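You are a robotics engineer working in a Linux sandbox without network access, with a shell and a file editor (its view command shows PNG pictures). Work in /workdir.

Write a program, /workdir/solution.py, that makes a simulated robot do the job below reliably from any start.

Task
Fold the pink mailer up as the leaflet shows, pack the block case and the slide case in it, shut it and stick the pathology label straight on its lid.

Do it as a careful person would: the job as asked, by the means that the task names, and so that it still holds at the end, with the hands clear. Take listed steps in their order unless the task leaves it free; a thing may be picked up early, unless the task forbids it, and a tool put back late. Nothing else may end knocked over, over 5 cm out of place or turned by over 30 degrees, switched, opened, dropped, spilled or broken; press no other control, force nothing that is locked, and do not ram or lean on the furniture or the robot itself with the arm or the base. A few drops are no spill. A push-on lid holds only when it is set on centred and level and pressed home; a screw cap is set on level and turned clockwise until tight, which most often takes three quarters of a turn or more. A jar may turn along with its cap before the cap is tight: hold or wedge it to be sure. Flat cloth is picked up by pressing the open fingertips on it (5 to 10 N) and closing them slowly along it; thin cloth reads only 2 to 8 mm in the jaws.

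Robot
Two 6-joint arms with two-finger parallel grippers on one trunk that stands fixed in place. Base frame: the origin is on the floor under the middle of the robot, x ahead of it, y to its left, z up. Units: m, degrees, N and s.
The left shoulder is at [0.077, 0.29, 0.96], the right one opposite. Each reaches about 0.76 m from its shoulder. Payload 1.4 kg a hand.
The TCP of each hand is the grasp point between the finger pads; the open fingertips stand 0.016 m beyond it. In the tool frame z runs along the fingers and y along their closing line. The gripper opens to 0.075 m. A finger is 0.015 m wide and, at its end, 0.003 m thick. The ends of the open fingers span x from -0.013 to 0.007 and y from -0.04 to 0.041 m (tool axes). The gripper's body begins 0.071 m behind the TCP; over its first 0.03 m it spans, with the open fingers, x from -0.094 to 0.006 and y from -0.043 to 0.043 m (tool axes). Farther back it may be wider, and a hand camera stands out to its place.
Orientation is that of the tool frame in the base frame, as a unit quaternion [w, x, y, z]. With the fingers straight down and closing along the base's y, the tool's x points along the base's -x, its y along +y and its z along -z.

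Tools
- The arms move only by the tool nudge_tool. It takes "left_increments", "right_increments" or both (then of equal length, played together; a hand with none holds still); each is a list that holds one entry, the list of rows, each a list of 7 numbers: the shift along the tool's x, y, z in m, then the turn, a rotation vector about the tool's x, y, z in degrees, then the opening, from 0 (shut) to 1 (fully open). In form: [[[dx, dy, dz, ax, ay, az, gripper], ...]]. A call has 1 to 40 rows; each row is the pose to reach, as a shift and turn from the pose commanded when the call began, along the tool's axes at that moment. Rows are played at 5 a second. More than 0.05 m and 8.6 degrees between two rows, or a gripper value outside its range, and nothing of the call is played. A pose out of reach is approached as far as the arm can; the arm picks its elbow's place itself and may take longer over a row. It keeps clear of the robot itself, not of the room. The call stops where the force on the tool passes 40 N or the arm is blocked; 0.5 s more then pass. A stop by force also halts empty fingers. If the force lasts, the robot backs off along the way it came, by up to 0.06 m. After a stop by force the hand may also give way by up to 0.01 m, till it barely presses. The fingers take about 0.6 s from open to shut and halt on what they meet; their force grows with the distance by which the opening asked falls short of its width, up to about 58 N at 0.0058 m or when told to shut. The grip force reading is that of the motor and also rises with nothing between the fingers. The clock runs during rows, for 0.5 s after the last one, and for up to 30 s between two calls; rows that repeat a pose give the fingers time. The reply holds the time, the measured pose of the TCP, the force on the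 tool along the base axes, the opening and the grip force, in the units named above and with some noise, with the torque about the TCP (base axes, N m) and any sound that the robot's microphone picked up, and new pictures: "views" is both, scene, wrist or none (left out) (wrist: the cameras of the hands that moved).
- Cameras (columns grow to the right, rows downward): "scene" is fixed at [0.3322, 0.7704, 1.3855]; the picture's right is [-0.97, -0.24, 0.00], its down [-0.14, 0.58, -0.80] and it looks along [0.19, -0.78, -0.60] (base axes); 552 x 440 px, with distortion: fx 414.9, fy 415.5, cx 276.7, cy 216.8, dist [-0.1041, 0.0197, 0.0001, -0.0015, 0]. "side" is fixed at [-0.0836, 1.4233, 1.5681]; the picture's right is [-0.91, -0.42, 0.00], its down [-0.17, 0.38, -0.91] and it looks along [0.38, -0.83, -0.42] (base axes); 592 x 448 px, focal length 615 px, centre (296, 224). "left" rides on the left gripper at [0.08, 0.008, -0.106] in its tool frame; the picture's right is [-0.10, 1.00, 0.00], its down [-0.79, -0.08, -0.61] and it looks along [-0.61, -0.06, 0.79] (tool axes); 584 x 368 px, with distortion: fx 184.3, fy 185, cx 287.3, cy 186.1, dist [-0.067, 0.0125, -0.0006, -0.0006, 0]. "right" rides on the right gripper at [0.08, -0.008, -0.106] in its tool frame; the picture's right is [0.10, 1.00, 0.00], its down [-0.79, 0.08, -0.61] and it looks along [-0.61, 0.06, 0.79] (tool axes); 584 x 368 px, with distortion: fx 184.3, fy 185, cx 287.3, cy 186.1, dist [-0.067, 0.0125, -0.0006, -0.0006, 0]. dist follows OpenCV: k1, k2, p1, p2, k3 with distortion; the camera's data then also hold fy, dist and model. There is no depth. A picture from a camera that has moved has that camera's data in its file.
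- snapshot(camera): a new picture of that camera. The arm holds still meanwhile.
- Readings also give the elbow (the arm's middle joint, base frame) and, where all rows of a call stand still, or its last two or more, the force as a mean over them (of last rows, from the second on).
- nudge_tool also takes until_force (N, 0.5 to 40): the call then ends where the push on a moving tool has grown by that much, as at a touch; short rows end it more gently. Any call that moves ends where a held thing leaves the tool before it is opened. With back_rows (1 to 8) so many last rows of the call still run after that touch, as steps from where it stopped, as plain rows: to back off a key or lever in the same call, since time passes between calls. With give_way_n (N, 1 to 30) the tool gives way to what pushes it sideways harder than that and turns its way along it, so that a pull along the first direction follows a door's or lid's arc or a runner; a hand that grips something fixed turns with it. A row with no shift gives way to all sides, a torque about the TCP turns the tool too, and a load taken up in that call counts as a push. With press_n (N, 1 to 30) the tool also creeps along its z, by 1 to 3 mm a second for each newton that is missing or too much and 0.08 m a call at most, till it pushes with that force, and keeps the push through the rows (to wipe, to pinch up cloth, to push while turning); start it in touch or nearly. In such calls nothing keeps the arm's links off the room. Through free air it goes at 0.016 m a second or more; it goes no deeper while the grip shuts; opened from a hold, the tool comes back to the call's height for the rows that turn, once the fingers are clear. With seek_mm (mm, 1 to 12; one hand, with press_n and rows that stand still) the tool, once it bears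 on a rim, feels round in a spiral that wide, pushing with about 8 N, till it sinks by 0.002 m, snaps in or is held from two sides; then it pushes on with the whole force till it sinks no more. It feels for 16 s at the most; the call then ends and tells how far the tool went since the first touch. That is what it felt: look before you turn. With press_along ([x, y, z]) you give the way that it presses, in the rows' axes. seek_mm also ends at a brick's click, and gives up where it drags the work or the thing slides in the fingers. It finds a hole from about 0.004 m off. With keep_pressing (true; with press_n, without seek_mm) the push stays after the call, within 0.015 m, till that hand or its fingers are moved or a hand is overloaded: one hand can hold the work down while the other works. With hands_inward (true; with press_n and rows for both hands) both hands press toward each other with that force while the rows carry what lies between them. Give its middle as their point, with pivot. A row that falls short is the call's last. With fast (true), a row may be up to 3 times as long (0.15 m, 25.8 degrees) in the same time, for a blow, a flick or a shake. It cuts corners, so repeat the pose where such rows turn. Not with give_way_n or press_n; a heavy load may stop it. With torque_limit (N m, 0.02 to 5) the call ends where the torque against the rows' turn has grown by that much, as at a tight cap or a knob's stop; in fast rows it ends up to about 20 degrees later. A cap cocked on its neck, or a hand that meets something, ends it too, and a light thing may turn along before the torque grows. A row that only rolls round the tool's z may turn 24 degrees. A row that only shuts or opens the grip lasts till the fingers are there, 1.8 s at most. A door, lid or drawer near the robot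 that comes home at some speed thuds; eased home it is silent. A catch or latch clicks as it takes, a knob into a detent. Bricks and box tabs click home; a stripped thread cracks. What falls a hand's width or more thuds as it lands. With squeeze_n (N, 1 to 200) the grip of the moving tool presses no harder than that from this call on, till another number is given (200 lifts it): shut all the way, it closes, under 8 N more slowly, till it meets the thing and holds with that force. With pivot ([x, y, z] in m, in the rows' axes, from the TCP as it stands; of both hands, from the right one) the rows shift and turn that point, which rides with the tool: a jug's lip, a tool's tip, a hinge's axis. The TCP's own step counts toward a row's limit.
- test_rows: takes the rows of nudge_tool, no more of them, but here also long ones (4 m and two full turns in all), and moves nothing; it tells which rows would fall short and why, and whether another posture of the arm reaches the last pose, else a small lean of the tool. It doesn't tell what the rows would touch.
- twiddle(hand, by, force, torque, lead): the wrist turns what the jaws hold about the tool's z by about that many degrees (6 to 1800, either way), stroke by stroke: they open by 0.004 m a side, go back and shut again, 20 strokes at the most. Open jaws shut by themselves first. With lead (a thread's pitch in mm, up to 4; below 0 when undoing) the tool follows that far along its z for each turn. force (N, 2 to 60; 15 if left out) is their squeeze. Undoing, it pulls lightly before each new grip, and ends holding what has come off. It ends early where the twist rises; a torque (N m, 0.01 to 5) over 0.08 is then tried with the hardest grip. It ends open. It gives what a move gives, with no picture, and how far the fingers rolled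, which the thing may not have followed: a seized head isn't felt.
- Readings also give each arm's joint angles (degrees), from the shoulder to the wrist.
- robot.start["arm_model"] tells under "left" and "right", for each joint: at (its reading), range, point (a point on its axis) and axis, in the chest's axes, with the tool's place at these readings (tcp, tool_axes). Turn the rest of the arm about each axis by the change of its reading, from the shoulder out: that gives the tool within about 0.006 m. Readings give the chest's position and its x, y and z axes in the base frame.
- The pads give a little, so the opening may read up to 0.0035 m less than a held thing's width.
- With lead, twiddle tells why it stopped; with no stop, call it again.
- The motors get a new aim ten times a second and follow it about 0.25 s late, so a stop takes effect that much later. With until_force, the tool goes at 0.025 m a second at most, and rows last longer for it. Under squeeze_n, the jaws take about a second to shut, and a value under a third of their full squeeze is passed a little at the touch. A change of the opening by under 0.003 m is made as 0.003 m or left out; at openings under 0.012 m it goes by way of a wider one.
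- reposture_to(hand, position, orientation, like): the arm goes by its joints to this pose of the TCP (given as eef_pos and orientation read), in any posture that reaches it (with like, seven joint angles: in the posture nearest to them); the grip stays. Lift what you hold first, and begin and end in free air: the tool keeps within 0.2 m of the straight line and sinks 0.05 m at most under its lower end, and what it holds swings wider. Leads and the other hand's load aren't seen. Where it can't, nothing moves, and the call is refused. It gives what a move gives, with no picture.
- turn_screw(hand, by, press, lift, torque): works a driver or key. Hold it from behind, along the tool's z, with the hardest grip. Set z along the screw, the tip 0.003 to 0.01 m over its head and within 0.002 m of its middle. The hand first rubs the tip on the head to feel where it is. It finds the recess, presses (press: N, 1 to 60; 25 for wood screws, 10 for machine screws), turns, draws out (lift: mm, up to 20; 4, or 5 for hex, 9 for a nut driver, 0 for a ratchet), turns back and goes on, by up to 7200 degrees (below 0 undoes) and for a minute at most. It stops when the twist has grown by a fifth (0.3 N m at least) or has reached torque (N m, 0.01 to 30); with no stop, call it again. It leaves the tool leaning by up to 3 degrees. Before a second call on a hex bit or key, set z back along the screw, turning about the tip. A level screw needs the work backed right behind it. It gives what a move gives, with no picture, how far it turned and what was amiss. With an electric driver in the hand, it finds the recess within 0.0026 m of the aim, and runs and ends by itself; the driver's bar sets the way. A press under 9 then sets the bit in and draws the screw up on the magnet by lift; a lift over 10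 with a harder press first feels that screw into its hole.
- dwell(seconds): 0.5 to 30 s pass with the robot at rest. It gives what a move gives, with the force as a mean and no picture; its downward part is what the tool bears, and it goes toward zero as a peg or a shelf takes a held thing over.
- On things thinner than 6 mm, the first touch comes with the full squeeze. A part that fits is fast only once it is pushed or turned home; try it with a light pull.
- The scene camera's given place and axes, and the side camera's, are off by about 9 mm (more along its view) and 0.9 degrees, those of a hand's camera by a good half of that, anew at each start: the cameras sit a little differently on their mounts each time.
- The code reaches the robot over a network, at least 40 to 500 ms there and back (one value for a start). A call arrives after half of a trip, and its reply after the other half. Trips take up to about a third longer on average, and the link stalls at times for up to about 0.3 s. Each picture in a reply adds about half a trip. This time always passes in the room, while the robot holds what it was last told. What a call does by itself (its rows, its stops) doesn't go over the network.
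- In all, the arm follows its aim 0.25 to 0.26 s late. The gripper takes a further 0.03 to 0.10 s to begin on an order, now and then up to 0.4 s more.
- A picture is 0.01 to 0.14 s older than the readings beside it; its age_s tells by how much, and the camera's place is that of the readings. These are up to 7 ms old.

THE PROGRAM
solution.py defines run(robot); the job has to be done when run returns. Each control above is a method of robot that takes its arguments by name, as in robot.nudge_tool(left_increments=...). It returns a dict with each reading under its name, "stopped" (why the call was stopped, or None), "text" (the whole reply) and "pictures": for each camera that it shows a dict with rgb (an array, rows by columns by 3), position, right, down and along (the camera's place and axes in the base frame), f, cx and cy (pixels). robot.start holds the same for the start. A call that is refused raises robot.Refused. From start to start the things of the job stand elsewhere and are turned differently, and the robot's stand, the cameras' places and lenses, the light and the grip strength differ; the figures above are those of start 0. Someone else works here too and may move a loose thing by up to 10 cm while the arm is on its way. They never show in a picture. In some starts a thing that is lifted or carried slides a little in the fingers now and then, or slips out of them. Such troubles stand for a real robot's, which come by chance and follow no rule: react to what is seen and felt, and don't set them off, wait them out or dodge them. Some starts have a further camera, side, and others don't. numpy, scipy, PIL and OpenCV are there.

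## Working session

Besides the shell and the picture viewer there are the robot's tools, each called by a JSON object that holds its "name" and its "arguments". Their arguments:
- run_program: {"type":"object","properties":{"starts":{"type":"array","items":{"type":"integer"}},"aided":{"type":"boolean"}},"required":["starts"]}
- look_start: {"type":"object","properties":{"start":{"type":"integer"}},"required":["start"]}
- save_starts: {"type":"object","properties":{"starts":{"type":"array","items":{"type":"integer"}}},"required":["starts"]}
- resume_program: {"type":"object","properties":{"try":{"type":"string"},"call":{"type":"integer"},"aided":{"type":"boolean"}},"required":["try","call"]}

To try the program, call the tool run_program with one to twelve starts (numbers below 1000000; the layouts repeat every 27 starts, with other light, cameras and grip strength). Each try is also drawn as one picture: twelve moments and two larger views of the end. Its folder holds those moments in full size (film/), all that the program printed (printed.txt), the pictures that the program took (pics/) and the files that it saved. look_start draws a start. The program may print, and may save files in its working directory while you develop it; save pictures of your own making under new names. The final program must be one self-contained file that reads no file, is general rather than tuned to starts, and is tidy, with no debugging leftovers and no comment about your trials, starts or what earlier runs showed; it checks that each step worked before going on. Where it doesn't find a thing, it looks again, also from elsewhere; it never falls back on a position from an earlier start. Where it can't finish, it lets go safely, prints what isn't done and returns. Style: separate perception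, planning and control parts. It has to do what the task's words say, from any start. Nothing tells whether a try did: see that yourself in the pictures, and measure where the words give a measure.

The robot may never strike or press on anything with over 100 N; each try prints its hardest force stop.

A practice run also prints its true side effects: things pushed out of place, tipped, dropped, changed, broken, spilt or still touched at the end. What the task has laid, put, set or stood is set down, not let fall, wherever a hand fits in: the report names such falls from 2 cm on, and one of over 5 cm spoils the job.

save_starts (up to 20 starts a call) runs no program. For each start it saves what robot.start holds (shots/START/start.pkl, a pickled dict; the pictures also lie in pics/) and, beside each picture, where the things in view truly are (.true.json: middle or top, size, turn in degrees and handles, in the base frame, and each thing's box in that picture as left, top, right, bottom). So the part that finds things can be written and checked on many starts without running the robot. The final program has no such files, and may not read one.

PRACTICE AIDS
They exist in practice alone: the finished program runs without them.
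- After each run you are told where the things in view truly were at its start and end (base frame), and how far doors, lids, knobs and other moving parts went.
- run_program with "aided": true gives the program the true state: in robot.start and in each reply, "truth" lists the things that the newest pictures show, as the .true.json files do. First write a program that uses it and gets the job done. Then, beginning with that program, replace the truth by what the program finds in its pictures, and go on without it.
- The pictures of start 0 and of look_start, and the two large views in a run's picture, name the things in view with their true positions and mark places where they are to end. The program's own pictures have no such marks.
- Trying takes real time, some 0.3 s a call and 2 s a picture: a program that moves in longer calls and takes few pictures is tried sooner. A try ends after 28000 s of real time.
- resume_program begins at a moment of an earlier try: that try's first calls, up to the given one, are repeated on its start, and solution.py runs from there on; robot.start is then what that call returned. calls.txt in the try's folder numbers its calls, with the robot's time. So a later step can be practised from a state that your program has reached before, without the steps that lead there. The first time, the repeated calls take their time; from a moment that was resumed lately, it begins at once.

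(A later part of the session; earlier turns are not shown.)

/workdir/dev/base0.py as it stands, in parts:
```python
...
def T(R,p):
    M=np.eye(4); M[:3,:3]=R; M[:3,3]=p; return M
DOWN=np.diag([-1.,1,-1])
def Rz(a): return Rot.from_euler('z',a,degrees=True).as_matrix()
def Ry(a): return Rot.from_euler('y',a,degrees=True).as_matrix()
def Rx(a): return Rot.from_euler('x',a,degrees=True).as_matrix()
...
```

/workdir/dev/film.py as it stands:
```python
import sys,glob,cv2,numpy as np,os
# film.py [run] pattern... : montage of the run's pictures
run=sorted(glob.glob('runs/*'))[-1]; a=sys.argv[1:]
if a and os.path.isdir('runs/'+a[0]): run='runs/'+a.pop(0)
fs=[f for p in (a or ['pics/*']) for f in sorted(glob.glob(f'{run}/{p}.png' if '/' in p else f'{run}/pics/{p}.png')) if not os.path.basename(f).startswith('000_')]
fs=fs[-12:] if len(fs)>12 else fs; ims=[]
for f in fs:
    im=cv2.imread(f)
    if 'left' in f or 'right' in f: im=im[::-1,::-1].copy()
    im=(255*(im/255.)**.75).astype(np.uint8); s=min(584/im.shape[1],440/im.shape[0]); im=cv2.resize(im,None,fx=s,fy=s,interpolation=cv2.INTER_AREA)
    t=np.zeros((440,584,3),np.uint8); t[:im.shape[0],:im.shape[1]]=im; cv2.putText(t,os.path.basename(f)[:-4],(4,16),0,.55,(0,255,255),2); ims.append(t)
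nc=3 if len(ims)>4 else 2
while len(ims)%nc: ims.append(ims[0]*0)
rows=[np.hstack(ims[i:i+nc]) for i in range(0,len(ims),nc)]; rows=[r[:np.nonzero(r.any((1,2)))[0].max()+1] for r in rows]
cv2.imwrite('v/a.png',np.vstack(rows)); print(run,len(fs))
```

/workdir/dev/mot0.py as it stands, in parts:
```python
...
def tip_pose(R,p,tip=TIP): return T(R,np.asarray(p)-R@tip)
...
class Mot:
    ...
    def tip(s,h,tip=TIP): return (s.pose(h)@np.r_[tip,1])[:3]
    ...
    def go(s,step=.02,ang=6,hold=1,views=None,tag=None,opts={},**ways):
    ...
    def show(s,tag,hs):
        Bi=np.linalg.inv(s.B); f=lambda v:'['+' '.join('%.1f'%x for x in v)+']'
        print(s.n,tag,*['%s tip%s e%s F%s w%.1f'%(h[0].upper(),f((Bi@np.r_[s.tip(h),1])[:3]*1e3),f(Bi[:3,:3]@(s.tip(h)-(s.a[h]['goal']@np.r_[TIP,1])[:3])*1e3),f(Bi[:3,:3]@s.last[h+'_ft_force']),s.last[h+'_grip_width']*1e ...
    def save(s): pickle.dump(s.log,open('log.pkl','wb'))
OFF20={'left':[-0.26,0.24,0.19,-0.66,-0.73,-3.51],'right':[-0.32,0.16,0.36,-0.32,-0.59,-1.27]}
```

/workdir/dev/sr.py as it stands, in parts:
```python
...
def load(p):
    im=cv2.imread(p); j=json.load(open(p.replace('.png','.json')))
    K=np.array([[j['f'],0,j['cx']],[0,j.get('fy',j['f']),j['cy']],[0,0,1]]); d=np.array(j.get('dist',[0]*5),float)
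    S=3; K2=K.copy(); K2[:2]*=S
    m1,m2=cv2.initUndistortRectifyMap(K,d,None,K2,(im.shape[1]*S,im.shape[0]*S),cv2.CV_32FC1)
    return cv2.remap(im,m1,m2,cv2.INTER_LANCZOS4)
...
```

View /workdir/start0/pics/000_side.png

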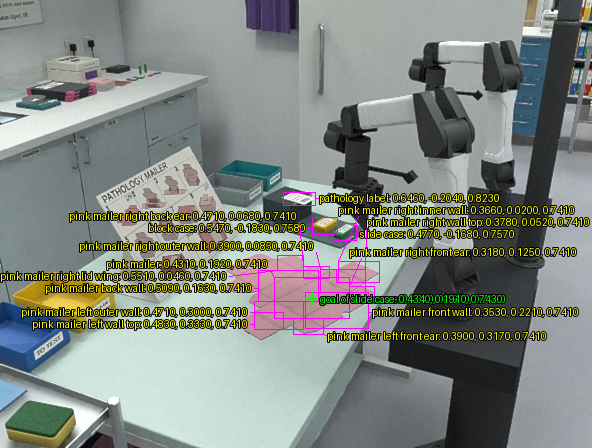

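```bash
cd /workdir; cat > dev/e8.py <<'E'
def run(robot):
    m=Mot(robot,OFF20); B=m.B=T(Rz(-87),[.389,.033,.740])
    W=lambda x,y,z:(B@[x/1e3,y/1e3,z/1e3,1])[:3]
    HL=T(DOWN,[.27,.42,.98])
    m.go(left=[dict(M=HL,g=0)],right=[dict(M=T(DOWN,[.27,-.42,.98]),g=.5)])
    RL=Rz(-45)@Ry(-25)@DOWN; tp=np.array([.002,-.0188,.016]); Y=-72
    RR=lambda t:Rz(3)@Rx(t)@DOWN
    P=lambda x,z:tip_pose(RR(15),W(x,Y,z),tp)
    A=lambda r,a:(80+r*np.cos(np.radians(a)),1.5+r*np.sin(np.radians(a)))
    G=lambda a,r=30:tip_pose(RR(90-a),W(A(r,a)[0],Y,A(r,a)[1]))
    m.go(left=[tip_pose(RL,W(-50,-80,80)),tip_pose(RL,W(-50,-80,15))],right=[P(142,80),P(142,12)])
    m.go(left=[dict(M=tip_pose(RL,W(-50,-80,2)),n=3),dict(F=[0,0,-12],n=2)],right=[dict(M=P(140,-4),n=4)],tag='down',views='wrist')
    m.go(right=[P(112,-4)],step=.006,tag='push')
    for a in (15,30,45,60,75):
        m.go(right=[P(*A(31,a))],step=.004,tag=f'a{a}',views='wrist' if a in(30,75) else None)
    m.go(right=[dict(M=G(75),g=0,n=5)],tag='pinch',views='wrist')
    m.go(left=[dict(F=[0,0,0],n=1),tip_pose(RL,W(-50,-80,80)),HL],tag='free')
    for a in (75,90,110,130,145):
        m.go(right=[G(x) for x in np.linspace(75,a,6)],tag=f'fold{a}',views='both' if a in(110,145) else None)
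        m.go(right=[dict(M=G(x),g=0 if i<0 else .9) for i,x in enumerate([a,a-15])],hold=4,tag=f'  open')
        m.go(right=[G(75)],hold=4,tag='  at75',views='wrist' if a==145 else None)
        m.go(right=[dict(g=0,n=6)],tag='  pinch')
    m.go(right=[dict(g=.9,n=3),G(75,110)],tag='away',views='both')
    for i in range(2):
        m.last=robot.dwell(seconds=20); m.show('dwell',[])
    m.save()
E
cat dev/base0.py dev/kin0.py dev/mot0.py dev/e8.py > solution.py
```

```text
(no output)
```

{"name": "run_program", "arguments": {"starts": [20], "aided": true}}

```text
start 20: the program crashed; ended at 63 s after 23 calls; force stops 0; side effects: none; picture: runs/011_start20/film.png
truly, at the start (base frame, m): pink mailer middle [0.389, 0.033, 0.741], turned -87.0 degrees; block case middle [0.563, -0.236, 0.758], turned -87.0 degrees; pink mailer inside top [0.393, 0.034, 0.743], turned -87.0 degrees; slide case middle [0.491, -0.24, 0.757], turned -87.0 degrees; pathology label middle [0.664, -0.231, 0.823], turned -87.0 degrees; pink mailer front wall middle [0.306, 0.029, 0.741], turned to 0.0 degrees (shut 90.0, open 0.0); pink mailer left front ear middle [0.303, 0.132, 0.741], turned to -0.0 degrees (shut 90.0, open 0.0); pink mailer right front ear middle [0.312, -0.073, 0.741], turned to -0.0 degrees (shut 90.0, open 0.0); pink mailer left outer wall middle [0.384, 0.148, 0.741], turned to -0.0 degrees (shut 90.0, open 0.0); pink mailer right outer wall middle [0.395, -0.081, 0.741], turned to -0.0 degrees (shut 90.0, open 0.0); pink mailer right inner wall middle [0.398, -0.15, 0.741], turned to -0.0 degrees (shut 90.0, open 0.0); pink mailer left wall top middle [0.382, 0.183, 0.741], turned to -0.0 degrees (shut 90.0, open 0.0); pink mailer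 right wall top middle [0.396, -0.116, 0.741], turned to -0.0 degrees (shut 90.0, open 0.0); pink mailer back wall middle [0.472, 0.037, 0.741], turned to -0.0 degrees (shut 90.0, open 0.0); pink mailer left inner wall middle [0.38, 0.217, 0.741], turned to -0.0 degrees (shut 90.0, open 0.0); pink mailer left back ear middle [0.466, 0.14, 0.741], turned to 0.0 degrees (shut 90.0, open 0.0)
truly, at the end (base frame, m): pink mailer middle [0.389, 0.033, 0.742], turned -87.0 degrees; block case middle [0.563, -0.236, 0.758], turned -87.0 degrees; pink mailer inside top [0.393, 0.034, 0.743], turned -87.0 degrees; slide case middle [0.491, -0.24, 0.757], turned -87.0 degrees; pathology label middle [0.664, -0.231, 0.823], turned -87.0 degrees; pink mailer right front ear middle [0.312, -0.073, 0.742], turned to 1.3 degrees (shut 90.0, open 0.0); pink mailer right outer wall middle [0.395, -0.081, 0.742], turned to -0.0 degrees (shut 90.0, open 0.0); pink mailer right wall top middle [0.396, -0.116, 0.742], turned to -0.0 degrees (shut 90.0, open 0.0); pink mailer front wall middle [0.306, 0.029, 0.742], turned to -0.0 degrees (shut 90.0, open 0.0); pink mailer right inner wall middle [0.398, -0.15, 0.742], turned to -0.0 degrees (shut 90.0, open 0.0); pink mailer right back ear middle [0.475, -0.065, 0.742], turned to -0.0 degrees (shut 90.0, open 0.0); pink mailer back wall middle [0.472, 0.037, 0.742], turned to -0.0 degrees (shut 90.0, open 0.0); pink mailer left front ear middle [0.303, 0.132, 0.742], turned to 0.0 degrees (shut 90.0, open 0.0); pink mailer left outer wall middle [0.384, 0.148, 0.742], turned to 0.0 degrees (shut 90.0, open 0.0); pink mailer right lid wing middle [0.558, -0.054, 0.742], turned to -0.0 degrees (shut 90.0, open 0.0); pink mailer left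 back ear middle [0.466, 0.14, 0.742], turned to 0.0 degrees (shut 90.0, open 0.0)
truly, parts that move: pink mailer front wall turns from 90 (shut) to 0 (open) degrees: 0 at the start, 0 to 0 on the way, -0 at the end; pink mailer left front ear turns from 90 (shut) to 0 (open) degrees: -0 at the start, -0 to -0 on the way, 0 at the end; pink mailer right front ear turns from 90 (shut) to 0 (open) degrees: -0 at the start, -0 to 1.3 on the way, 1.3 at the end; pink mailer left outer wall turns from 90 (shut) to 0 (open) degrees: -0 at the start, -0 to -0 on the way, 0 at the end; pink mailer right outer wall turns from 90 (shut) to 0 (open) degrees: -0 at the start, -0 to -0 on the way, -0 at the end; pink mailer right inner wall turns from 90 (shut) to 0 (open) degrees: -0 at the start, -0 to -0 on the way, -0 at the end; pink mailer left wall top turns from 90 (shut) to 0 (open) degrees: -0 at the start, -0 to -0 on the way, -0 at the end; pink mailer right wall top turns from 90 (shut) to 0 (open) degrees: -0 at the start, -0 to -0 on the way, -0 at the end
4 -2.5 -2.7] F[0.6 -0.2 -0.9] w37.5 M[0.389, 0.033, 0.742]/-87/t0 RFE=1.3
10 pinch R tip[87.4 -73.5 28.1] e[-0.4 -1.5 -2.4] F[-0.4 1.9 0.0] w0.0 M[0.389, 0.033, 0.742]/-87/t0 RFE=1.3
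11 free L tip[-393.8 -101.5 221.2] e[-1.0 -0.9 -2.8] F[1.0 -0.7 -0.1] w0.0 M[0.389, 0.033, 0.742]/-87/t0 RFE=1.3
12 fold75 R tip[88.4 -73.8 28.5] e[0.7 -1.8 -1.9] F[0.2 -0.5 -0.5] w0.0 M[0.389, 0.033, 0.742]/-87/t0 RFE=1.3
13   open R tip[96.1 -76.7 24.6] e[1.1 -4.7 -2.9] F[0.2 1.7 0.2] w67.8 M[0.389, 0.033, 0.742]/-87/t0 RFE=1.3
14   at75 R tip[88.7 -74.3 29.3] e[0.9 -2.3 -1.2] F[0.7 -1.7 0.9] w67.8 M[0.389, 0.033, 0.742]/-87/t0 RFE=1.3
15   pinch R tip[89.5 -73.3 29.7] e[1.7 -1.3 -0.7] F[0.7 -1.5 0.5] w0.0 M[0.389, 0.033, 0.742]/-87/t0 RFE=1.3
16 fold90 R tip[80.5 -72.6 30.7] e[0.5 -0.6 -0.8] F[1.9 -1.6 0.6] w0.0 M[0.389, 0.033, 0.742]/-87/t0 RFE=1.3
17   open R tip[89.5 -74.3 28.7] e[1.7 -2.3 -1.8] F[-0.2 2.6 -0.2] w67.0 M[0.389, 0.033, 0.742]/-87/t0 RFE=1.3
18   at75 R tip[87.7 -74.2 29.6] e[-0.0 -2.2 -0.8] F[0.0 0.1 -1.0] w67.0 M[0.389, 0.033, 0.742]/-87/t0 RFE=1.3
19   pinch R tip[88.5 -70.5 30.3] e[0.8 1.5 -0.2] F[-1.1 -0.4 -0.6] w0.0 M[0.389, 0.033, 0.742]/-87/t0 RFE=1.3
20 fold110 R tip[68.9 -71.6 28.6] e[-0.8 0.4 -1.1] F[2.7 -0.8 0.6] w0.0 M[0.389, 0.033, 0.742]/-87/t0 RFE=1.3
21   open R tip[77.7 -74.0 29.9] e[0.4 -2.0 -1.5] F[-1.2 1.9 -0.9] w67.0 M[0.389, 0.033, 0.742]/-87/t0 RFE=1.3
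22   at75 R tip[87.8 -72.7 28.0] e[0.1 -0.7 -2.5] F[-1.3 1.3 0.2] w67.0 M[0.389, 0.033, 0.742]/-87/t0 RFE=1.3
23   pinch R tip[89.1 -74.8 27.7] e[1.3 -2.8 -2.7] F[-1.1 1.6 -0.9] w0.0 M[0.389, 0.033, 0.742]/-87/t0 RFE=1.3
Traceback (most recent call last):
  File "solution.py", line 170, in run
    m.go(right=[G(x) for x in np.linspace(75,a,6)],tag=f'fold{a}',views='both' if a in(110,145) else None)
    ~~~~^^^^^^^^^^^^^^^^^^^^^^^^^^^^^^^^^^^^^^^^^^^^^^^^^^^^^^^^^^^^^^^^^^^^^^^^^^^^^^^^^^^^^^^^^^^^^^^^^^
  File "solution.py", line 106, in go
    if np.any(qc<LIM[:,0]+1) or np.any(qc>LIM[:,1]-1) or qc[2]<17: raise RuntimeError(f'{h} limit {qc} {M[:3,3]}')
                                                                   ^^^^^^^^^^^^^^^^^^^^^^^^^^^^^^^^^^^^^^^^^^^^^^^
RuntimeError: right limit [ 51.7012  71.3994  47.5195  89.0909 113.5367  55.4336] [ 0.3219 -0.0247  0.7792]
```

```bash
cd /workdir; head -12 runs/011_start20/printed.txt; python3 dev/film.py '00[4-9]_right'
```

```text
3 down L tip[-55.3 -84.0 1.6] e[-5.3 -4.0 -0.4] F[-1.9 -1.3 22.9] w0.0 R tip[123.3 -74.7 3.0] e[1.5 -2.7 2.1] F[2.8 1.9 5.1] w37.5 M[0.389, 0.033, 0.742]/-87/t0
4 push R tip[118.1 -74.9 1.2] e[24.3 -2.9 0.3] F[6.6 -1.1 6.6] w37.7 M[0.389, 0.033, 0.742]/-87/t0
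5 a15 R tip[96.2 -75.1 13.0] e[4.4 -3.1 -1.4] F[-0.3 0.1 -1.4] w37.5 M[0.389, 0.033, 0.742]/-87/t0 RFE=1.3
6 a30 R tip[91.0 -72.6 19.3] e[2.4 -0.6 -2.6] F[0.4 -0.2 -0.8] w37.5 M[0.389, 0.033, 0.742]/-87/t0 RFE=1.3
7 a45 R tip[85.4 -72.4 26.2] e[1.7 -0.4 -2.1] F[0.3 -0.1 -1.7] w37.5 M[0.389, 0.033, 0.742]/-87/t0 RFE=1.3
8 a60 R tip[79.4 -73.2 31.5] e[2.1 -1.2 -1.7] F[0.0 0.0 -1.7] w37.5 M[0.389, 0.033, 0.742]/-87/t0 RFE=1.3
9 a75 R tip[71.2 -74.5 33.6] e[1.4 -2.5 -2.7] F[0.6 -0.2 -0.9] w37.5 M[0.389, 0.033, 0.742]/-87/t0 RFE=1.3
10 pinch R tip[87.4 -73.5 28.1] e[-0.4 -1.5 -2.4] F[-0.4 1.9 0.0] w0.0 M[0.389, 0.033, 0.742]/-87/t0 RFE=1.3
11 free L tip[-393.8 -101.5 221.2] e[-1.0 -0.9 -2.8] F[1.0 -0.7 -0.1] w0.0 M[0.389, 0.033, 0.742]/-87/t0 RFE=1.3
12 fold75 R tip[88.4 -73.8 28.5] e[0.7 -1.8 -1.9] F[0.2 -0.5 -0.5] w0.0 M[0.389, 0.033, 0.742]/-87/t0 RFE=1.3
13   open R tip[96.1 -76.7 24.6] e[1.1 -4.7 -2.9] F[0.2 1.7 0.2] w67.8 M[0.389, 0.033, 0.742]/-87/t0 RFE=1.3
14   at75 R tip[88.7 -74.3 29.3] e[0.9 -2.3 -1.2] F[0.7 -1.7 0.9] w67.8 M[0.389, 0.033, 0.742]/-87/t0 RFE=1.3
runs/011_start20 2
```

View /workdir/v/a.png

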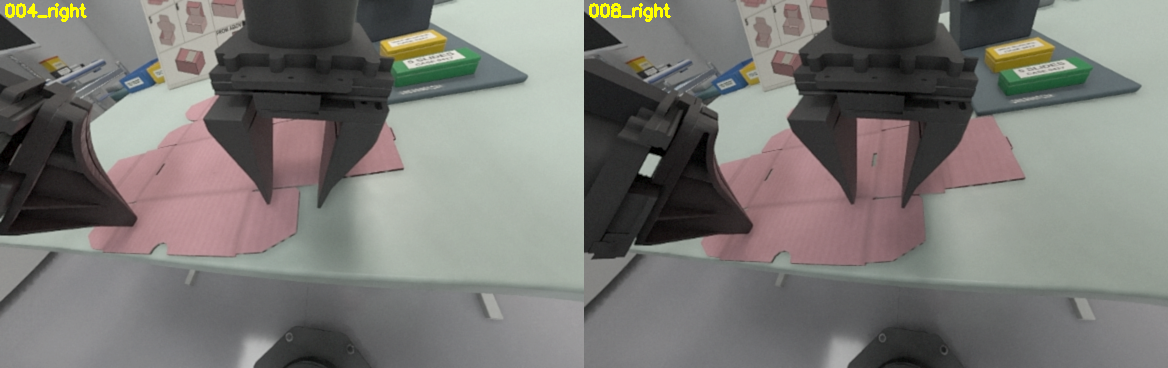

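```bash
cd /workdir; cat runs/009_start20/printed.txt | cut -c1-200; cat runs/010_start20/printed.txt | cut -c1-200 | head -12; grep -n "" runs/011_start20/calls.txt | head -8 | cut -c1-200; python3 - <<'E'
import pickle
L=pickle.load(open('runs/011_start20/log.pkl','rb')) if __import__('os').path.exists('runs/011_start20/log.pkl') else None
L=pickle.load(open('runs/009_start20/log.pkl','rb'))
print(L[8][3]['truth'])
E
```

```text
3 down L tip[-23.8 -2.7 1.3] e[-3.8 -2.7 -0.7] F[-0.9 -0.8 21.2] w0.0 R tip[211.5 -26.5 2.3] e[1.7 -1.5 1.4] F[2.1 1.8 3.8] w37.5 M[0.389, 0.033, 0.741]/-87/t0
4 218,-4 R tip[210.2 -25.7 2.2] e[10.4 -0.7 1.3] F[3.9 -2.2 4.2] w37.5 M[0.389, 0.033, 0.741]/-87/t0
     pad [228.4863 -25.8709  -2.2035]
5 208,-4 R tip[199.8 -24.9 1.6] e[10.0 0.1 0.8] F[3.3 -2.7 4.5] w37.5 M[0.389, 0.033, 0.741]/-87/t0
     pad [218.097  -25.0377  -2.6792]
6 198,-3 R tip[193.6 -24.4 2.0] e[13.8 0.6 0.1] F[4.8 -1.4 2.1] w37.7 M[0.389, 0.033, 0.741]/-87/t0
     pad [211.9436 -24.4659  -2.1245]
7 194,2 R tip[193.0 -24.5 2.4] e[17.2 0.5 -4.4] F[4.5 1.0 -1.5] w37.7 M[0.389, 0.033, 0.741]/-87/t0
     pad [211.3955 -24.6187  -1.4707]
8 194,8 R tip[193.2 -24.1 7.8] e[17.4 0.9 -5.1] F[5.5 1.2 -1.4] w37.7 M[0.389, 0.033, 0.741]/-87/t0 ROW=1.8
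     pad [211.6333 -24.2484   3.8934]
9 192,16 R tip[192.3 -24.7 14.7] e[18.4 0.3 -6.2] F[5.1 1.6 -0.1] w38.0 M[0.389, 0.033, 0.741]/-87/t0 RIW=2.8 RWT=3.1 ROW=2.6
     pad [210.6831 -24.893   10.9123]
10 190,26 R tip[190.3 -24.0 25.5] e[18.5 1.0 -5.4] F[5.5 1.0 -0.9] w37.7 M[0.389, 0.033, 0.741]/-87/t0 RIW=6 RWT=6.3 ROW=4.1
     pad [208.7576 -24.1541  21.6875]
11 186,38 R tip[185.8 -23.9 38.6] e[17.9 1.1 -4.3] F[4.7 1.2 -0.3] w37.7 M[0.389, 0.033, 0.741]/-87/t0 RIW=10.9 RWT=11.3 ROW=5.3
     pad [204.1828 -24.0292  34.8414]
13 away R tip[220.8 -28.4 32.1] e[-1.1 -3.4 -2.7] F[-0.2 1.6 -0.4] w37.5 M[0.389, 0.033, 0.741]/-87/t0
3 down L tip[-73.8 25.5 0.5] e[-3.8 -4.5 -1.5] F[-0.4 -0.1 14.9] w0.0 M[0.389, 0.033, 0.741]/-87/t0
4 edge R tip[43.2 -120.6 -5.6] e[3.2 -20.6 -1.6] F[1.6 -5.6 3.3] w0.0 M[0.389, 0.033, 0.741]/-87/t0
5 lift R tip[40.6 -99.9 24.9] e[0.6 -1.6 -3.4] F[-0.3 -0.8 -1.4] w0.0 M[0.389, 0.033, 0.741]/-87/t0
6 under R tip[44.9 -102.7 17.3] e[4.9 -5.9 -5.5] F[0.7 0.1 0.4] w0.0 M[0.389, 0.033, 0.741]/-87/t0
7 fold45 R tip[39.7 -91.1 31.8] e[-0.3 0.0 -3.4] F[-0.2 -0.1 -1.9] w0.0 M[0.389, 0.033, 0.741]/-87/t0
8   rel R tip[42.0 -104.4 6.6] e[2.0 -1.2 -1.6] F[-0.1 0.1 0.9] w0.0 M[0.389, 0.033, 0.741]/-87/t0
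         M[0.389, 0.033, 0.741]/-87/t0
11 fold60 R tip[42.1 -81.6 42.5] e[2.1 -0.7 -1.8] F[0.2 -1.1 -1.2] w0.0 M[0.389, 0.033, 0.741]/-87/t0
12   rel R tip[42.9 -105.5 6.0] e[2.9 -2.3 -2.2] F[-0.1 0.6 1.2] w0.0 M[0.389, 0.033, 0.741]/-87/t0
         M[0.389, 0.033, 0.741]/-87/t0
15 fold75 R tip[40.2 -69.5 47.1] e[0.2 -0.7 -3.4] F[-0.2 -1.0 -0.3] w0.0 M[0.389, 0.033, 0.741]/-87/t0
16   rel R tip[43.1 -104.8 6.4] e[3.1 -1.6 -1.8] F[-0.5 0.7 1.2] w0.0 M[0.389, 0.033, 0.741]/-87/t0
1:1 4.9 s nudge_tool
2:2 10.6 s nudge_tool
3:3 12.6 s nudge_tool
4:4 14.9 s nudge_tool
5:5 16.8 s nudge_tool
6:6 18.4 s nudge_tool
7:7 20.1 s nudge_tool
8:8 21.8 s nudge_tool
[{'name': 'pink mailer', 'centre': [0.389, 0.033, 0.741], 'size': [0.166, 0.103, 0.003], 'yaw': -87.0, 'tilt': 0, 'foot_top_z': [0.74, 0.743]}, {'name': 'block case', 'centre': [0.563, -0.236, 0.758], 'size': [0.072, 0.046, 0.02], 'yaw': -87.0, 'tilt': 0, 'foot_top_z': [0.748, 0.768]}, {'name': 'pink mailer inside', 'top': [0.393, 0.034, 0.743], 'size': [0.122, 0.076], 'yaw': -87.0}, {'name': 'slide case', 'centre': [0.491, -0.24, 0.757], 'size': [0.084, 0.032, 0.018], 'yaw': -87.0, 'tilt': 0, 'foot_top_z': [0.748, 0.766]}, {'name': 'pathology label', 'centre': [0.664, -0.231, 0.823], 'size': [0.06, 0.085, 0.0], 'yaw': -87.0, 'tilt': 0, 'foot_top_z': [0.822, 0.824]}, {'name': 'pink mailer right inner wall', 'centre': [0.398, -0.15, 0.75], 'handles': [[0.399, -0.173, 0.753]], 'moves': 'turns', 'axis': [-1.0, -0.05, 0.0], 'pivot': [0.396, -0.119, 0.745], 'now': 2.8, 'shut_open': [90.0, 0.0]}, {'name': 'pink mailer right wall top', 'centre': [0.396, -0.116, 0.745], 'moves': 'turns', 'axis': [-1.0, -0.05, 0.0], 'pivot': [0.396, -0.113, 0.744], 'now': 3.1, 'shut_open': [90.0, 0.0]}, {'name': 'pink mailer front wall', 'centre': [0.306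, 0.03, 0.741], 'moves': 'turns', 'axis': [-0.05, 1.0, 0.0], 'pivot': [0.338, 0.031, 0.741], 'now': 0.0, 'shut_open': [90.0, 0.0]}, {'name': 'pink mailer right outer wall', 'centre': [0.395, -0.081, 0.743], 'moves': 'turns', 'axis': [-1.0, -0.05, 0.0], 'pivot': [0.393, -0.05, 0.741], 'now': 2.6, 'shut_open': [90.0, 0.0]}, {'name': 'pink mailer left outer wall', 'centre': [0.384, 0.148, 0.741], 'moves': 'turns', 'axis': [1.0, 0.05, 0.0], 'pivot': [0.385, 0.117, 0.741], 'now': 0.0, 'shut_open': [90.0, 0.0]}, {'name': 'pink mailer back wall', 'centre': [0.472, 0.037, 0.741], 'moves': 'turns', 'axis': [0.05, -1.0, 0.0], 'pivot': [0.44, 0.036, 0.741], 'now': 0.0, 'shut_open': [90.0, 0.0]}, {'name': 'pink mailer left front ear', 'centre': [0.303, 0.132, 0.741], 'handles': [[0.306, 0.149, 0.742]], 'moves': 'turns', 'axis': [1.0, 0.05, 0.0], 'pivot': [0.302, 0.109, 0.741], 'now': 0.0, 'shut_open': [90.0, 0.0]}, {'name': 'pink mailer left back ear', 'centre': [0.466, 0.14, 0.741], 'handles': [[0.461, 0.156, 0.742]], 'moves': 'turns', 'axis': [1.0, 0.05, 0.0], 'pivot': [0.469, 0.117, 0.741], 'now': 0.0, 'shut_open': [90.0, 0.0]}, {'name': 'pink mailer right front ear', 'centre': [0.312, -0.073, 0.742], 'handles': [[0.317, -0.09, 0.742]], 'moves': 'turns', 'axis': [-1.0, -0.05, 0.0], 'pivot': [0.309, -0.05, 0.742], 'now': 0.0, 'shut_open': [90.0, 0.0]}, {'name': 'pink mailer left wall top', 'centre': [0.382, 0.183, 0.742], 'moves': 'turns', 'axis': [1.0, 0.05, 0.0], 'pivot': [0.382, 0.18, 0.741], 'now': -0.0, 'shut_open': [90.0, 0.0]}, {'name': 'pink mailer right back ear', 'centre': [0.475, -0.065, 0.742], 'handles': [[0.472, -0.082, 0.742]], 'moves': 'turns', 'axis': [-1.0, -0.05, 0.0], 'pivot': [0.477, -0.042, 0.741], 'now': 0.0, 'shut_open': [90.0, 0.0]}]
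```

```bash
cd /workdir; cat > dev/e8.py <<'E'
def run(robot):
    m=Mot(robot,OFF20); B=m.B=T(Rz(-87),[.389,.033,.740])
    W=lambda x,y,z:(B@[x/1e3,y/1e3,z/1e3,1])[:3]
    HL=T(DOWN,[.27,.42,.98])
    m.go(left=[dict(M=HL,g=0)],right=[dict(M=T(DOWN,[.27,-.42,.98]),g=.5)],step=.04)
    RL=Rz(-45)@Ry(-25)@DOWN; tp=np.array([.002,-.0188,.016]); Y=-72
    RR=lambda t:Rz(3)@Rx(t)@DOWN
    P=lambda x,z:tip_pose(RR(15),W(x,Y,z),tp)
    A=lambda r,a:(80+r*np.cos(np.radians(a)),1.5+r*np.sin(np.radians(a)))
    G=lambda a,r=30:tip_pose(RR(90-a),W(A(r,a)[0],Y,A(r,a)[1]))
    def pad(): print('     pad',(np.linalg.inv(B)@np.r_[m.tip('right',tp),1])[:3]*1e3)
    m.go(left=[tip_pose(RL,W(-50,-80,80)),tip_pose(RL,W(-50,-80,15))],right=[P(134,80),P(134,12)],step=.04)
    m.go(left=[dict(M=tip_pose(RL,W(-50,-80,2)),n=3),dict(F=[0,0,-8],n=2)],right=[dict(M=P(132,-1),n=4)],tag='down'); pad()
    for x,z in((124,-1),(116,-1),(112,0),(112,3),(112,6),(112,9),(111,13),(109,17),(106,21),(102,25),(96,29),(88,32)):
        m.go(right=[P(x,z)],step=.003,tag=f'{x},{z}',views='wrist' if z in(6,21) else None); pad()
    m.go(right=[dict(M=G(75),g=0,n=5)],tag='pinch',views='wrist')
    m.go(left=[dict(F=[0,0,0],n=1),tip_pose(RL,W(-50,-80,80)),HL],tag='free',step=.04)
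    if m.last['right_grip_width']<.0005: return
    for a in (75,90,110,120):
        m.go(right=[G(x) for x in np.linspace(75,a,6)],tag=f'fold{a}',views='both' if a in(120,) else None)
        m.go(right=[dict(M=G(x),g=0 if i<0 else .9) for i,x in enumerate([a,a-15])],hold=4,tag=f'  open')
        m.go(right=[G(75)],hold=4,tag='  at75')
        m.go(right=[dict(g=0,n=6)],tag='  pinch')
    m.go(right=[dict(g=.9,n=3),G(75,110)],tag='away',views='both')
    for i in range(2):
        m.last=robot.dwell(seconds=10); m.show('dwell',[])
    m.save()
E
cat dev/base0.py dev/kin0.py dev/mot0.py dev/e8.py > solution.py
```

```text
(no output)
```

{"name": "run_program", "arguments": {"starts": [20], "aided": true}}

```text
start 20: the program ran to its end; ended at 32 s after 17 calls; force stops 0; side effects: none; picture: runs/012_start20/film.png
truly, at the start (base frame, m): pink mailer middle [0.389, 0.033, 0.741], turned -87.0 degrees; block case middle [0.563, -0.236, 0.758], turned -87.0 degrees; pink mailer inside top [0.393, 0.034, 0.743], turned -87.0 degrees; slide case middle [0.491, -0.24, 0.757], turned -87.0 degrees; pathology label middle [0.664, -0.231, 0.823], turned -87.0 degrees; pink mailer front wall middle [0.306, 0.029, 0.741], turned to 0.0 degrees (shut 90.0, open 0.0); pink mailer left front ear middle [0.303, 0.132, 0.741], turned to -0.0 degrees (shut 90.0, open 0.0); pink mailer right front ear middle [0.312, -0.073, 0.741], turned to -0.0 degrees (shut 90.0, open 0.0); pink mailer left outer wall middle [0.384, 0.148, 0.741], turned to -0.0 degrees (shut 90.0, open 0.0); pink mailer right outer wall middle [0.395, -0.081, 0.741], turned to -0.0 degrees (shut 90.0, open 0.0); pink mailer right inner wall middle [0.398, -0.15, 0.741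], turned to -0.0 degrees (shut 90.0, open 0.0); pink mailer left wall top middle [0.382, 0.183, 0.741], turned to -0.0 degrees (shut 90.0, open 0.0); pink mailer right wall top middle [0.396, -0.116, 0.741], turned to -0.0 degrees (shut 90.0, open 0.0); pink mailer back wall middle [0.472, 0.037, 0.741], turned to -0.0 degrees (shut 90.0, open 0.0); pink mailer left inner wall middle [0.38, 0.217, 0.741], turned to -0.0 degrees (shut 90.0, open 0.0); pink mailer left back ear middle [0.466, 0.14, 0.741], turned to 0.0 degrees (shut 90.0, open 0.0)
truly, at the end (base frame, m): pink mailer middle [0.389, 0.034, 0.742], turned -87.0 degrees; block case middle [0.563, -0.236, 0.758], turned -87.0 degrees; pink mailer inside top [0.393, 0.034, 0.743], turned -87.0 degrees; slide case middle [0.491, -0.24, 0.757], turned -87.0 degrees; pathology label middle [0.664, -0.231, 0.823], turned -87.0 degrees; pink mailer right front ear middle [0.312, -0.072, 0.748], turned to 16.9 degrees (shut 90.0, open 0.0); pink mailer right outer wall middle [0.394, -0.081, 0.742], turned to 0.0 degrees (shut 90.0, open 0.0); pink mailer right wall top middle [0.396, -0.116, 0.742], turned to -0.0 degrees (shut 90.0, open 0.0); pink mailer front wall middle [0.306, 0.03, 0.742], turned to -0.0 degrees (shut 90.0, open 0.0); pink mailer right inner wall middle [0.398, -0.15, 0.742], turned to -0.0 degrees (shut 90.0, open 0.0); pink mailer right back ear middle [0.475, -0.065, 0.742], turned to 0.0 degrees (shut 90.0, open 0.0); pink mailer back wall middle [0.472, 0.038, 0.742], turned to -0.0 degrees (shut 90.0, open 0.0); pink mailer left front ear middle [0.303, 0.132, 0.742], turned to 0.0 degrees (shut 90.0, open 0.0); pink mailer left outer wall middle [0.384, 0.148, 0.742], turned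 to 0.0 degrees (shut 90.0, open 0.0); pink mailer right lid wing middle [0.558, -0.054, 0.742], turned to 0.0 degrees (shut 90.0, open 0.0); pink mailer left back ear middle [0.466, 0.14, 0.742], turned to 0.0 degrees (shut 90.0, open 0.0)
truly, parts that move: pink mailer front wall turns from 90 (shut) to 0 (open) degrees: 0 at the start, 0 to 0 on the way, -0 at the end; pink mailer left front ear turns from 90 (shut) to 0 (open) degrees: -0 at the start, -0 to -0 on the way, 0 at the end; pink mailer right front ear turns from 90 (shut) to 0 (open) degrees: -0 at the start, -0 to 40.5 on the way, 16.9 at the end; pink mailer left outer wall turns from 90 (shut) to 0 (open) degrees: -0 at the start, -0 to -0 on the way, 0 at the end; pink mailer right outer wall turns from 90 (shut) to 0 (open) degrees: -0 at the start, -0 to -0 on the way, 0 at the end; pink mailer right inner wall turns from 90 (shut) to 0 (open) degrees: -0 at the start, -0 to -0 on the way, -0 at the end; pink mailer left wall top turns from 90 (shut) to 0 (open) degrees: -0 at the start, -0 to -0 on the way, -0 at the end; pink mailer right wall top turns from 90 (shut) to 0 (open) degrees: -0 at the start, -0 to -0 on the way, -0 at the end
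3 down L tip[-53.1 -81.7 2.2] e[-3.1 -1.7 0.2] F[-0.7 -2.0 19.9] w0.0 R tip[115.7 -75.9 2.7] e[1.8 -3.9 -1.1] F[2.8 1.0 2.1] w37.5 M[0.389, 0.033, 0.742]/-87/t0
     pad [133.8312 -75.9783  -2.0473]
4 124,-1 R tip[107.9 -73.0 3.1] e[2.0 -1.0 -0.8] F[1.5 -1.7 2.0] w37.5 M[0.389, 0.033, 0.742]/-87/t0
     pad [126.0579 -73.1351  -1.6429]
5 116,-1 R tip[107.2 -73.0 2.7] e[9.4 -1.0 -1.2] F[3.1 -2.1 1.4] w37.5 M[0.389, 0.033, 0.742]/-87/t0
     pad [125.5018 -73.0837  -1.6316]
6 112,0 R tip[107.0 -73.6 2.4] e[13.1 -1.6 -2.4] F[5.1 -0.8 1.1] w37.7 M[0.389, 0.033, 0.742]/-87/t0
     pad [125.3089 -73.8253  -1.6815]
7 112,3 R tip[106.0 -73.1 3.9] e[12.2 -1.1 -4.0] F[4.6 1.8 -1.5] w37.7 M[0.389, 0.033, 0.742]/-87/t0 RFE=0.7
     pad [124.3295 -73.1994  -0.2888]
8 112,6 R tip[106.3 -73.1 5.5] e[12.4 -1.1 -5.3] F[3.9 1.5 -1.5] w37.7 M[0.389, 0.033, 0.742]/-87/t0 RFE=2.7
     pad [124.6094 -73.2467   1.41  ]
9 112,9 R tip[106.3 -72.7 8.2] e[12.5 -0.7 -5.7] F[3.6 -0.4 -1.1] w37.7 M[0.389, 0.033, 0.742]/-87/t0 RFE=6.1
     pad [124.6729 -72.8829   4.0995]
10 111,13 R tip[105.2 -72.8 12.8] e[12.4 -0.8 -5.0] F[2.9 1.1 -1.2] w37.7 M[0.389, 0.033, 0.742]/-87/t0 RFE=12
     pad [123.5802 -72.9843   8.7577]
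11 109,17 R tip[104.7 -73.2 17.2] e[13.9 -1.2 -4.7] F[3.2 1.6 -1.8] w37.7 M[0.389, 0.033, 0.742]/-87/t0 RFE=17.5
     pad [123.1081 -73.415   13.1643]
12 106,21 R tip[103.2 -72.8 20.6] e[15.3 -0.8 -5.3] F[4.1 0.6 -0.9] w37.7 M[0.389, 0.033, 0.742]/-87/t0 RFE=21.3
     pad [121.5742 -72.9782  16.6413]
13 102,25 R tip[101.3 -72.8 24.0] e[17.5 -0.8 -5.8] F[4.3 1.2 -0.2] w37.7 M[0.389, 0.033, 0.742]/-87/t0 RFE=25.8
     pad [119.7153 -72.9251  20.278 ]
14 96,29 R tip[98.1 -73.1 29.1] e[20.3 -1.1 -4.8] F[4.2 0.6 0.7] w37.7 M[0.389, 0.033, 0.742]/-87/t0 RFE=33.3
     pad [116.587  -73.3428  25.471 ]
15 88,32 R tip[94.5 -73.7 32.8] e[24.7 -1.7 -4.0] F[5.9 0.2 4.4] w38.0 M[0.389, 0.033, 0.742]/-87/t0 RFE=40.5
     pad [113.0339 -73.9429  29.5122]
16 pinch R tip[91.2 -72.4 30.4] e[3.4 -0.4 -0.0] F[-0.7 2.8 -0.9] w0.0 M[0.389, 0.034, 0.742]/-87/t0 RFE=16.9
17 free L tip[-393.6 -100.5 221.6] e[-0.8 0.1 -2.4] F[1.5 -1.4 -1.1] w0.0 M[0.389, 0.034, 0.742]/-87/t0 RFE=16.9
```

```bash
cd /workdir; head -28 runs/012_start20/printed.txt | sed 's/M\[0.389, 0.033, 0.74.\]//'
```

```text
3 down L tip[-53.1 -81.7 2.2] e[-3.1 -1.7 0.2] F[-0.7 -2.0 19.9] w0.0 R tip[115.7 -75.9 2.7] e[1.8 -3.9 -1.1] F[2.8 1.0 2.1] w37.5 /-87/t0
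     pad [133.8312 -75.9783  -2.0473]
4 124,-1 R tip[107.9 -73.0 3.1] e[2.0 -1.0 -0.8] F[1.5 -1.7 2.0] w37.5 /-87/t0
     pad [126.0579 -73.1351  -1.6429]
5 116,-1 R tip[107.2 -73.0 2.7] e[9.4 -1.0 -1.2] F[3.1 -2.1 1.4] w37.5 /-87/t0
     pad [125.5018 -73.0837  -1.6316]
6 112,0 R tip[107.0 -73.6 2.4] e[13.1 -1.6 -2.4] F[5.1 -0.8 1.1] w37.7 /-87/t0
     pad [125.3089 -73.8253  -1.6815]
7 112,3 R tip[106.0 -73.1 3.9] e[12.2 -1.1 -4.0] F[4.6 1.8 -1.5] w37.7 /-87/t0 RFE=0.7
     pad [124.3295 -73.1994  -0.2888]
8 112,6 R tip[106.3 -73.1 5.5] e[12.4 -1.1 -5.3] F[3.9 1.5 -1.5] w37.7 /-87/t0 RFE=2.7
     pad [124.6094 -73.2467   1.41  ]
9 112,9 R tip[106.3 -72.7 8.2] e[12.5 -0.7 -5.7] F[3.6 -0.4 -1.1] w37.7 /-87/t0 RFE=6.1
     pad [124.6729 -72.8829   4.0995]
10 111,13 R tip[105.2 -72.8 12.8] e[12.4 -0.8 -5.0] F[2.9 1.1 -1.2] w37.7 /-87/t0 RFE=12
     pad [123.5802 -72.9843   8.7577]
11 109,17 R tip[104.7 -73.2 17.2] e[13.9 -1.2 -4.7] F[3.2 1.6 -1.8] w37.7 /-87/t0 RFE=17.5
     pad [123.1081 -73.415   13.1643]
12 106,21 R tip[103.2 -72.8 20.6] e[15.3 -0.8 -5.3] F[4.1 0.6 -0.9] w37.7 /-87/t0 RFE=21.3
     pad [121.5742 -72.9782  16.6413]
13 102,25 R tip[101.3 -72.8 24.0] e[17.5 -0.8 -5.8] F[4.3 1.2 -0.2] w37.7 /-87/t0 RFE=25.8
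     pad [119.7153 -72.9251  20.278 ]
14 96,29 R tip[98.1 -73.1 29.1] e[20.3 -1.1 -4.8] F[4.2 0.6 0.7] w37.7 /-87/t0 RFE=33.3
     pad [116.587  -73.3428  25.471 ]
15 88,32 R tip[94.5 -73.7 32.8] e[24.7 -1.7 -4.0] F[5.9 0.2 4.4] w38.0 /-87/t0 RFE=40.5
     pad [113.0339 -73.9429  29.5122]
16 pinch R tip[91.2 -72.4 30.4] e[3.4 -0.4 -0.0] F[-0.7 2.8 -0.9] w0.0 M[0.389, 0.034, 0.742]/-87/t0 RFE=16.9
17 free L tip[-393.6 -100.5 221.6] e[-0.8 0.1 -2.4] F[1.5 -1.4 -1.1] w0.0 M[0.389, 0.034, 0.742]/-87/t0 RFE=16.9
```

```bash
cd /workdir
cat > dev/e8.py <<'E'
def run(robot):
    m=Mot(robot,OFF20); B=m.B=T(Rz(-87),[.389,.033,.740])
    W=lambda x,y,z:(B@[x/1e3,y/1e3,z/1e3,1])[:3]
    HL=T(DOWN,[.27,.42,.98])
    m.go(left=[dict(M=HL,g=0)],right=[dict(M=T(DOWN,[.27,-.42,.98]),g=.5)],step=.04)
    RL=Rz(-45)@Ry(-25)@DOWN; tp=np.array([.002,-.0188,.016]); Y=-72
    RR=lambda t:Rz(3)@Rx(t)@DOWN
    P=lambda x,z,t=15:tip_pose(RR(t),W(x,Y,z),tp)
    A=lambda r,a:(77+r*np.cos(np.radians(a)),-.5+r*np.sin(np.radians(a)))
    G=lambda a,r=28:tip_pose(RR(90-a),W(A(r,a)[0],Y,A(r,a)[1]))
    def pad(): print('     pad',(np.linalg.inv(B)@np.r_[m.tip('right',tp),1])[:3]*1e3)
    m.go(left=[tip_pose(RL,W(-50,-80,80)),tip_pose(RL,W(-50,-80,15))],right=[P(134,80),P(134,12)],step=.04)
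    m.go(left=[dict(M=tip_pose(RL,W(-50,-80,2)),n=3),dict(F=[0,0,-8],n=2)],right=[dict(M=P(132,-1),n=4)])
    m.go(right=[P(*p) for p in((124,-1),(116,-1),(112,0),(112,3),(112,6),(112,9),(111,13),(109,17),(106,21),(102,25),(97,29),(93,33))],step=.003,tag='lift')
    m.go(right=[P(110,32),P(135,25),P(135,3)],step=.01,tag='back')
    m.go(right=[P(112,5),P(100,15),P(88,22)],step=.005,tag='under')
    m.go(right=[dict(M=G(75),g=0,n=5)],tag='pinch',views='wrist')
    m.go(left=[dict(F=[0,0,0],n=1),tip_pose(RL,W(-50,-80,80)),HL],tag='free',step=.04)
    m.save()
    if m.last['right_grip_width']<.0005: return
    for a in (75,90,105,120):
        m.go(right=[G(x) for x in np.linspace(75,a,6)],tag=f'fold{a}',views='both' if a in(120,) else None)
        m.go(right=[dict(M=G(x),g=.9) for i,x in enumerate([a,a-15])],hold=4,tag=f'  open')
        m.go(right=[dict(M=G(75),g=0,n=6)],tag='  pinch')
    m.go(right=[G(x) for x in np.linspace(75,120,6)],tag=f'fold120')
    m.last=robot.dwell(seconds=10)
    m.go(right=[dict(M=G(x),g=.9) for i,x in enumerate([120,105])],hold=4,tag=f'  open')
    for i in range(3):
        m.last=robot.dwell(seconds=10); m.show('dwell',[])
    m.go(right=[dict(M=G(75),g=0,n=6)],tag='  pinch')
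    m.go(right=[G(x) for x in np.linspace(75,45,6)],tag=f'fold45')
    m.go(right=[dict(M=G(x),g=.9) for i,x in enumerate([45,60])],hold=4,tag=f'  open')
    m.save()
E
cat dev/base0.py dev/kin0.py dev/mot0.py dev/e8.py > solution.py
```

```text
(no output)
```

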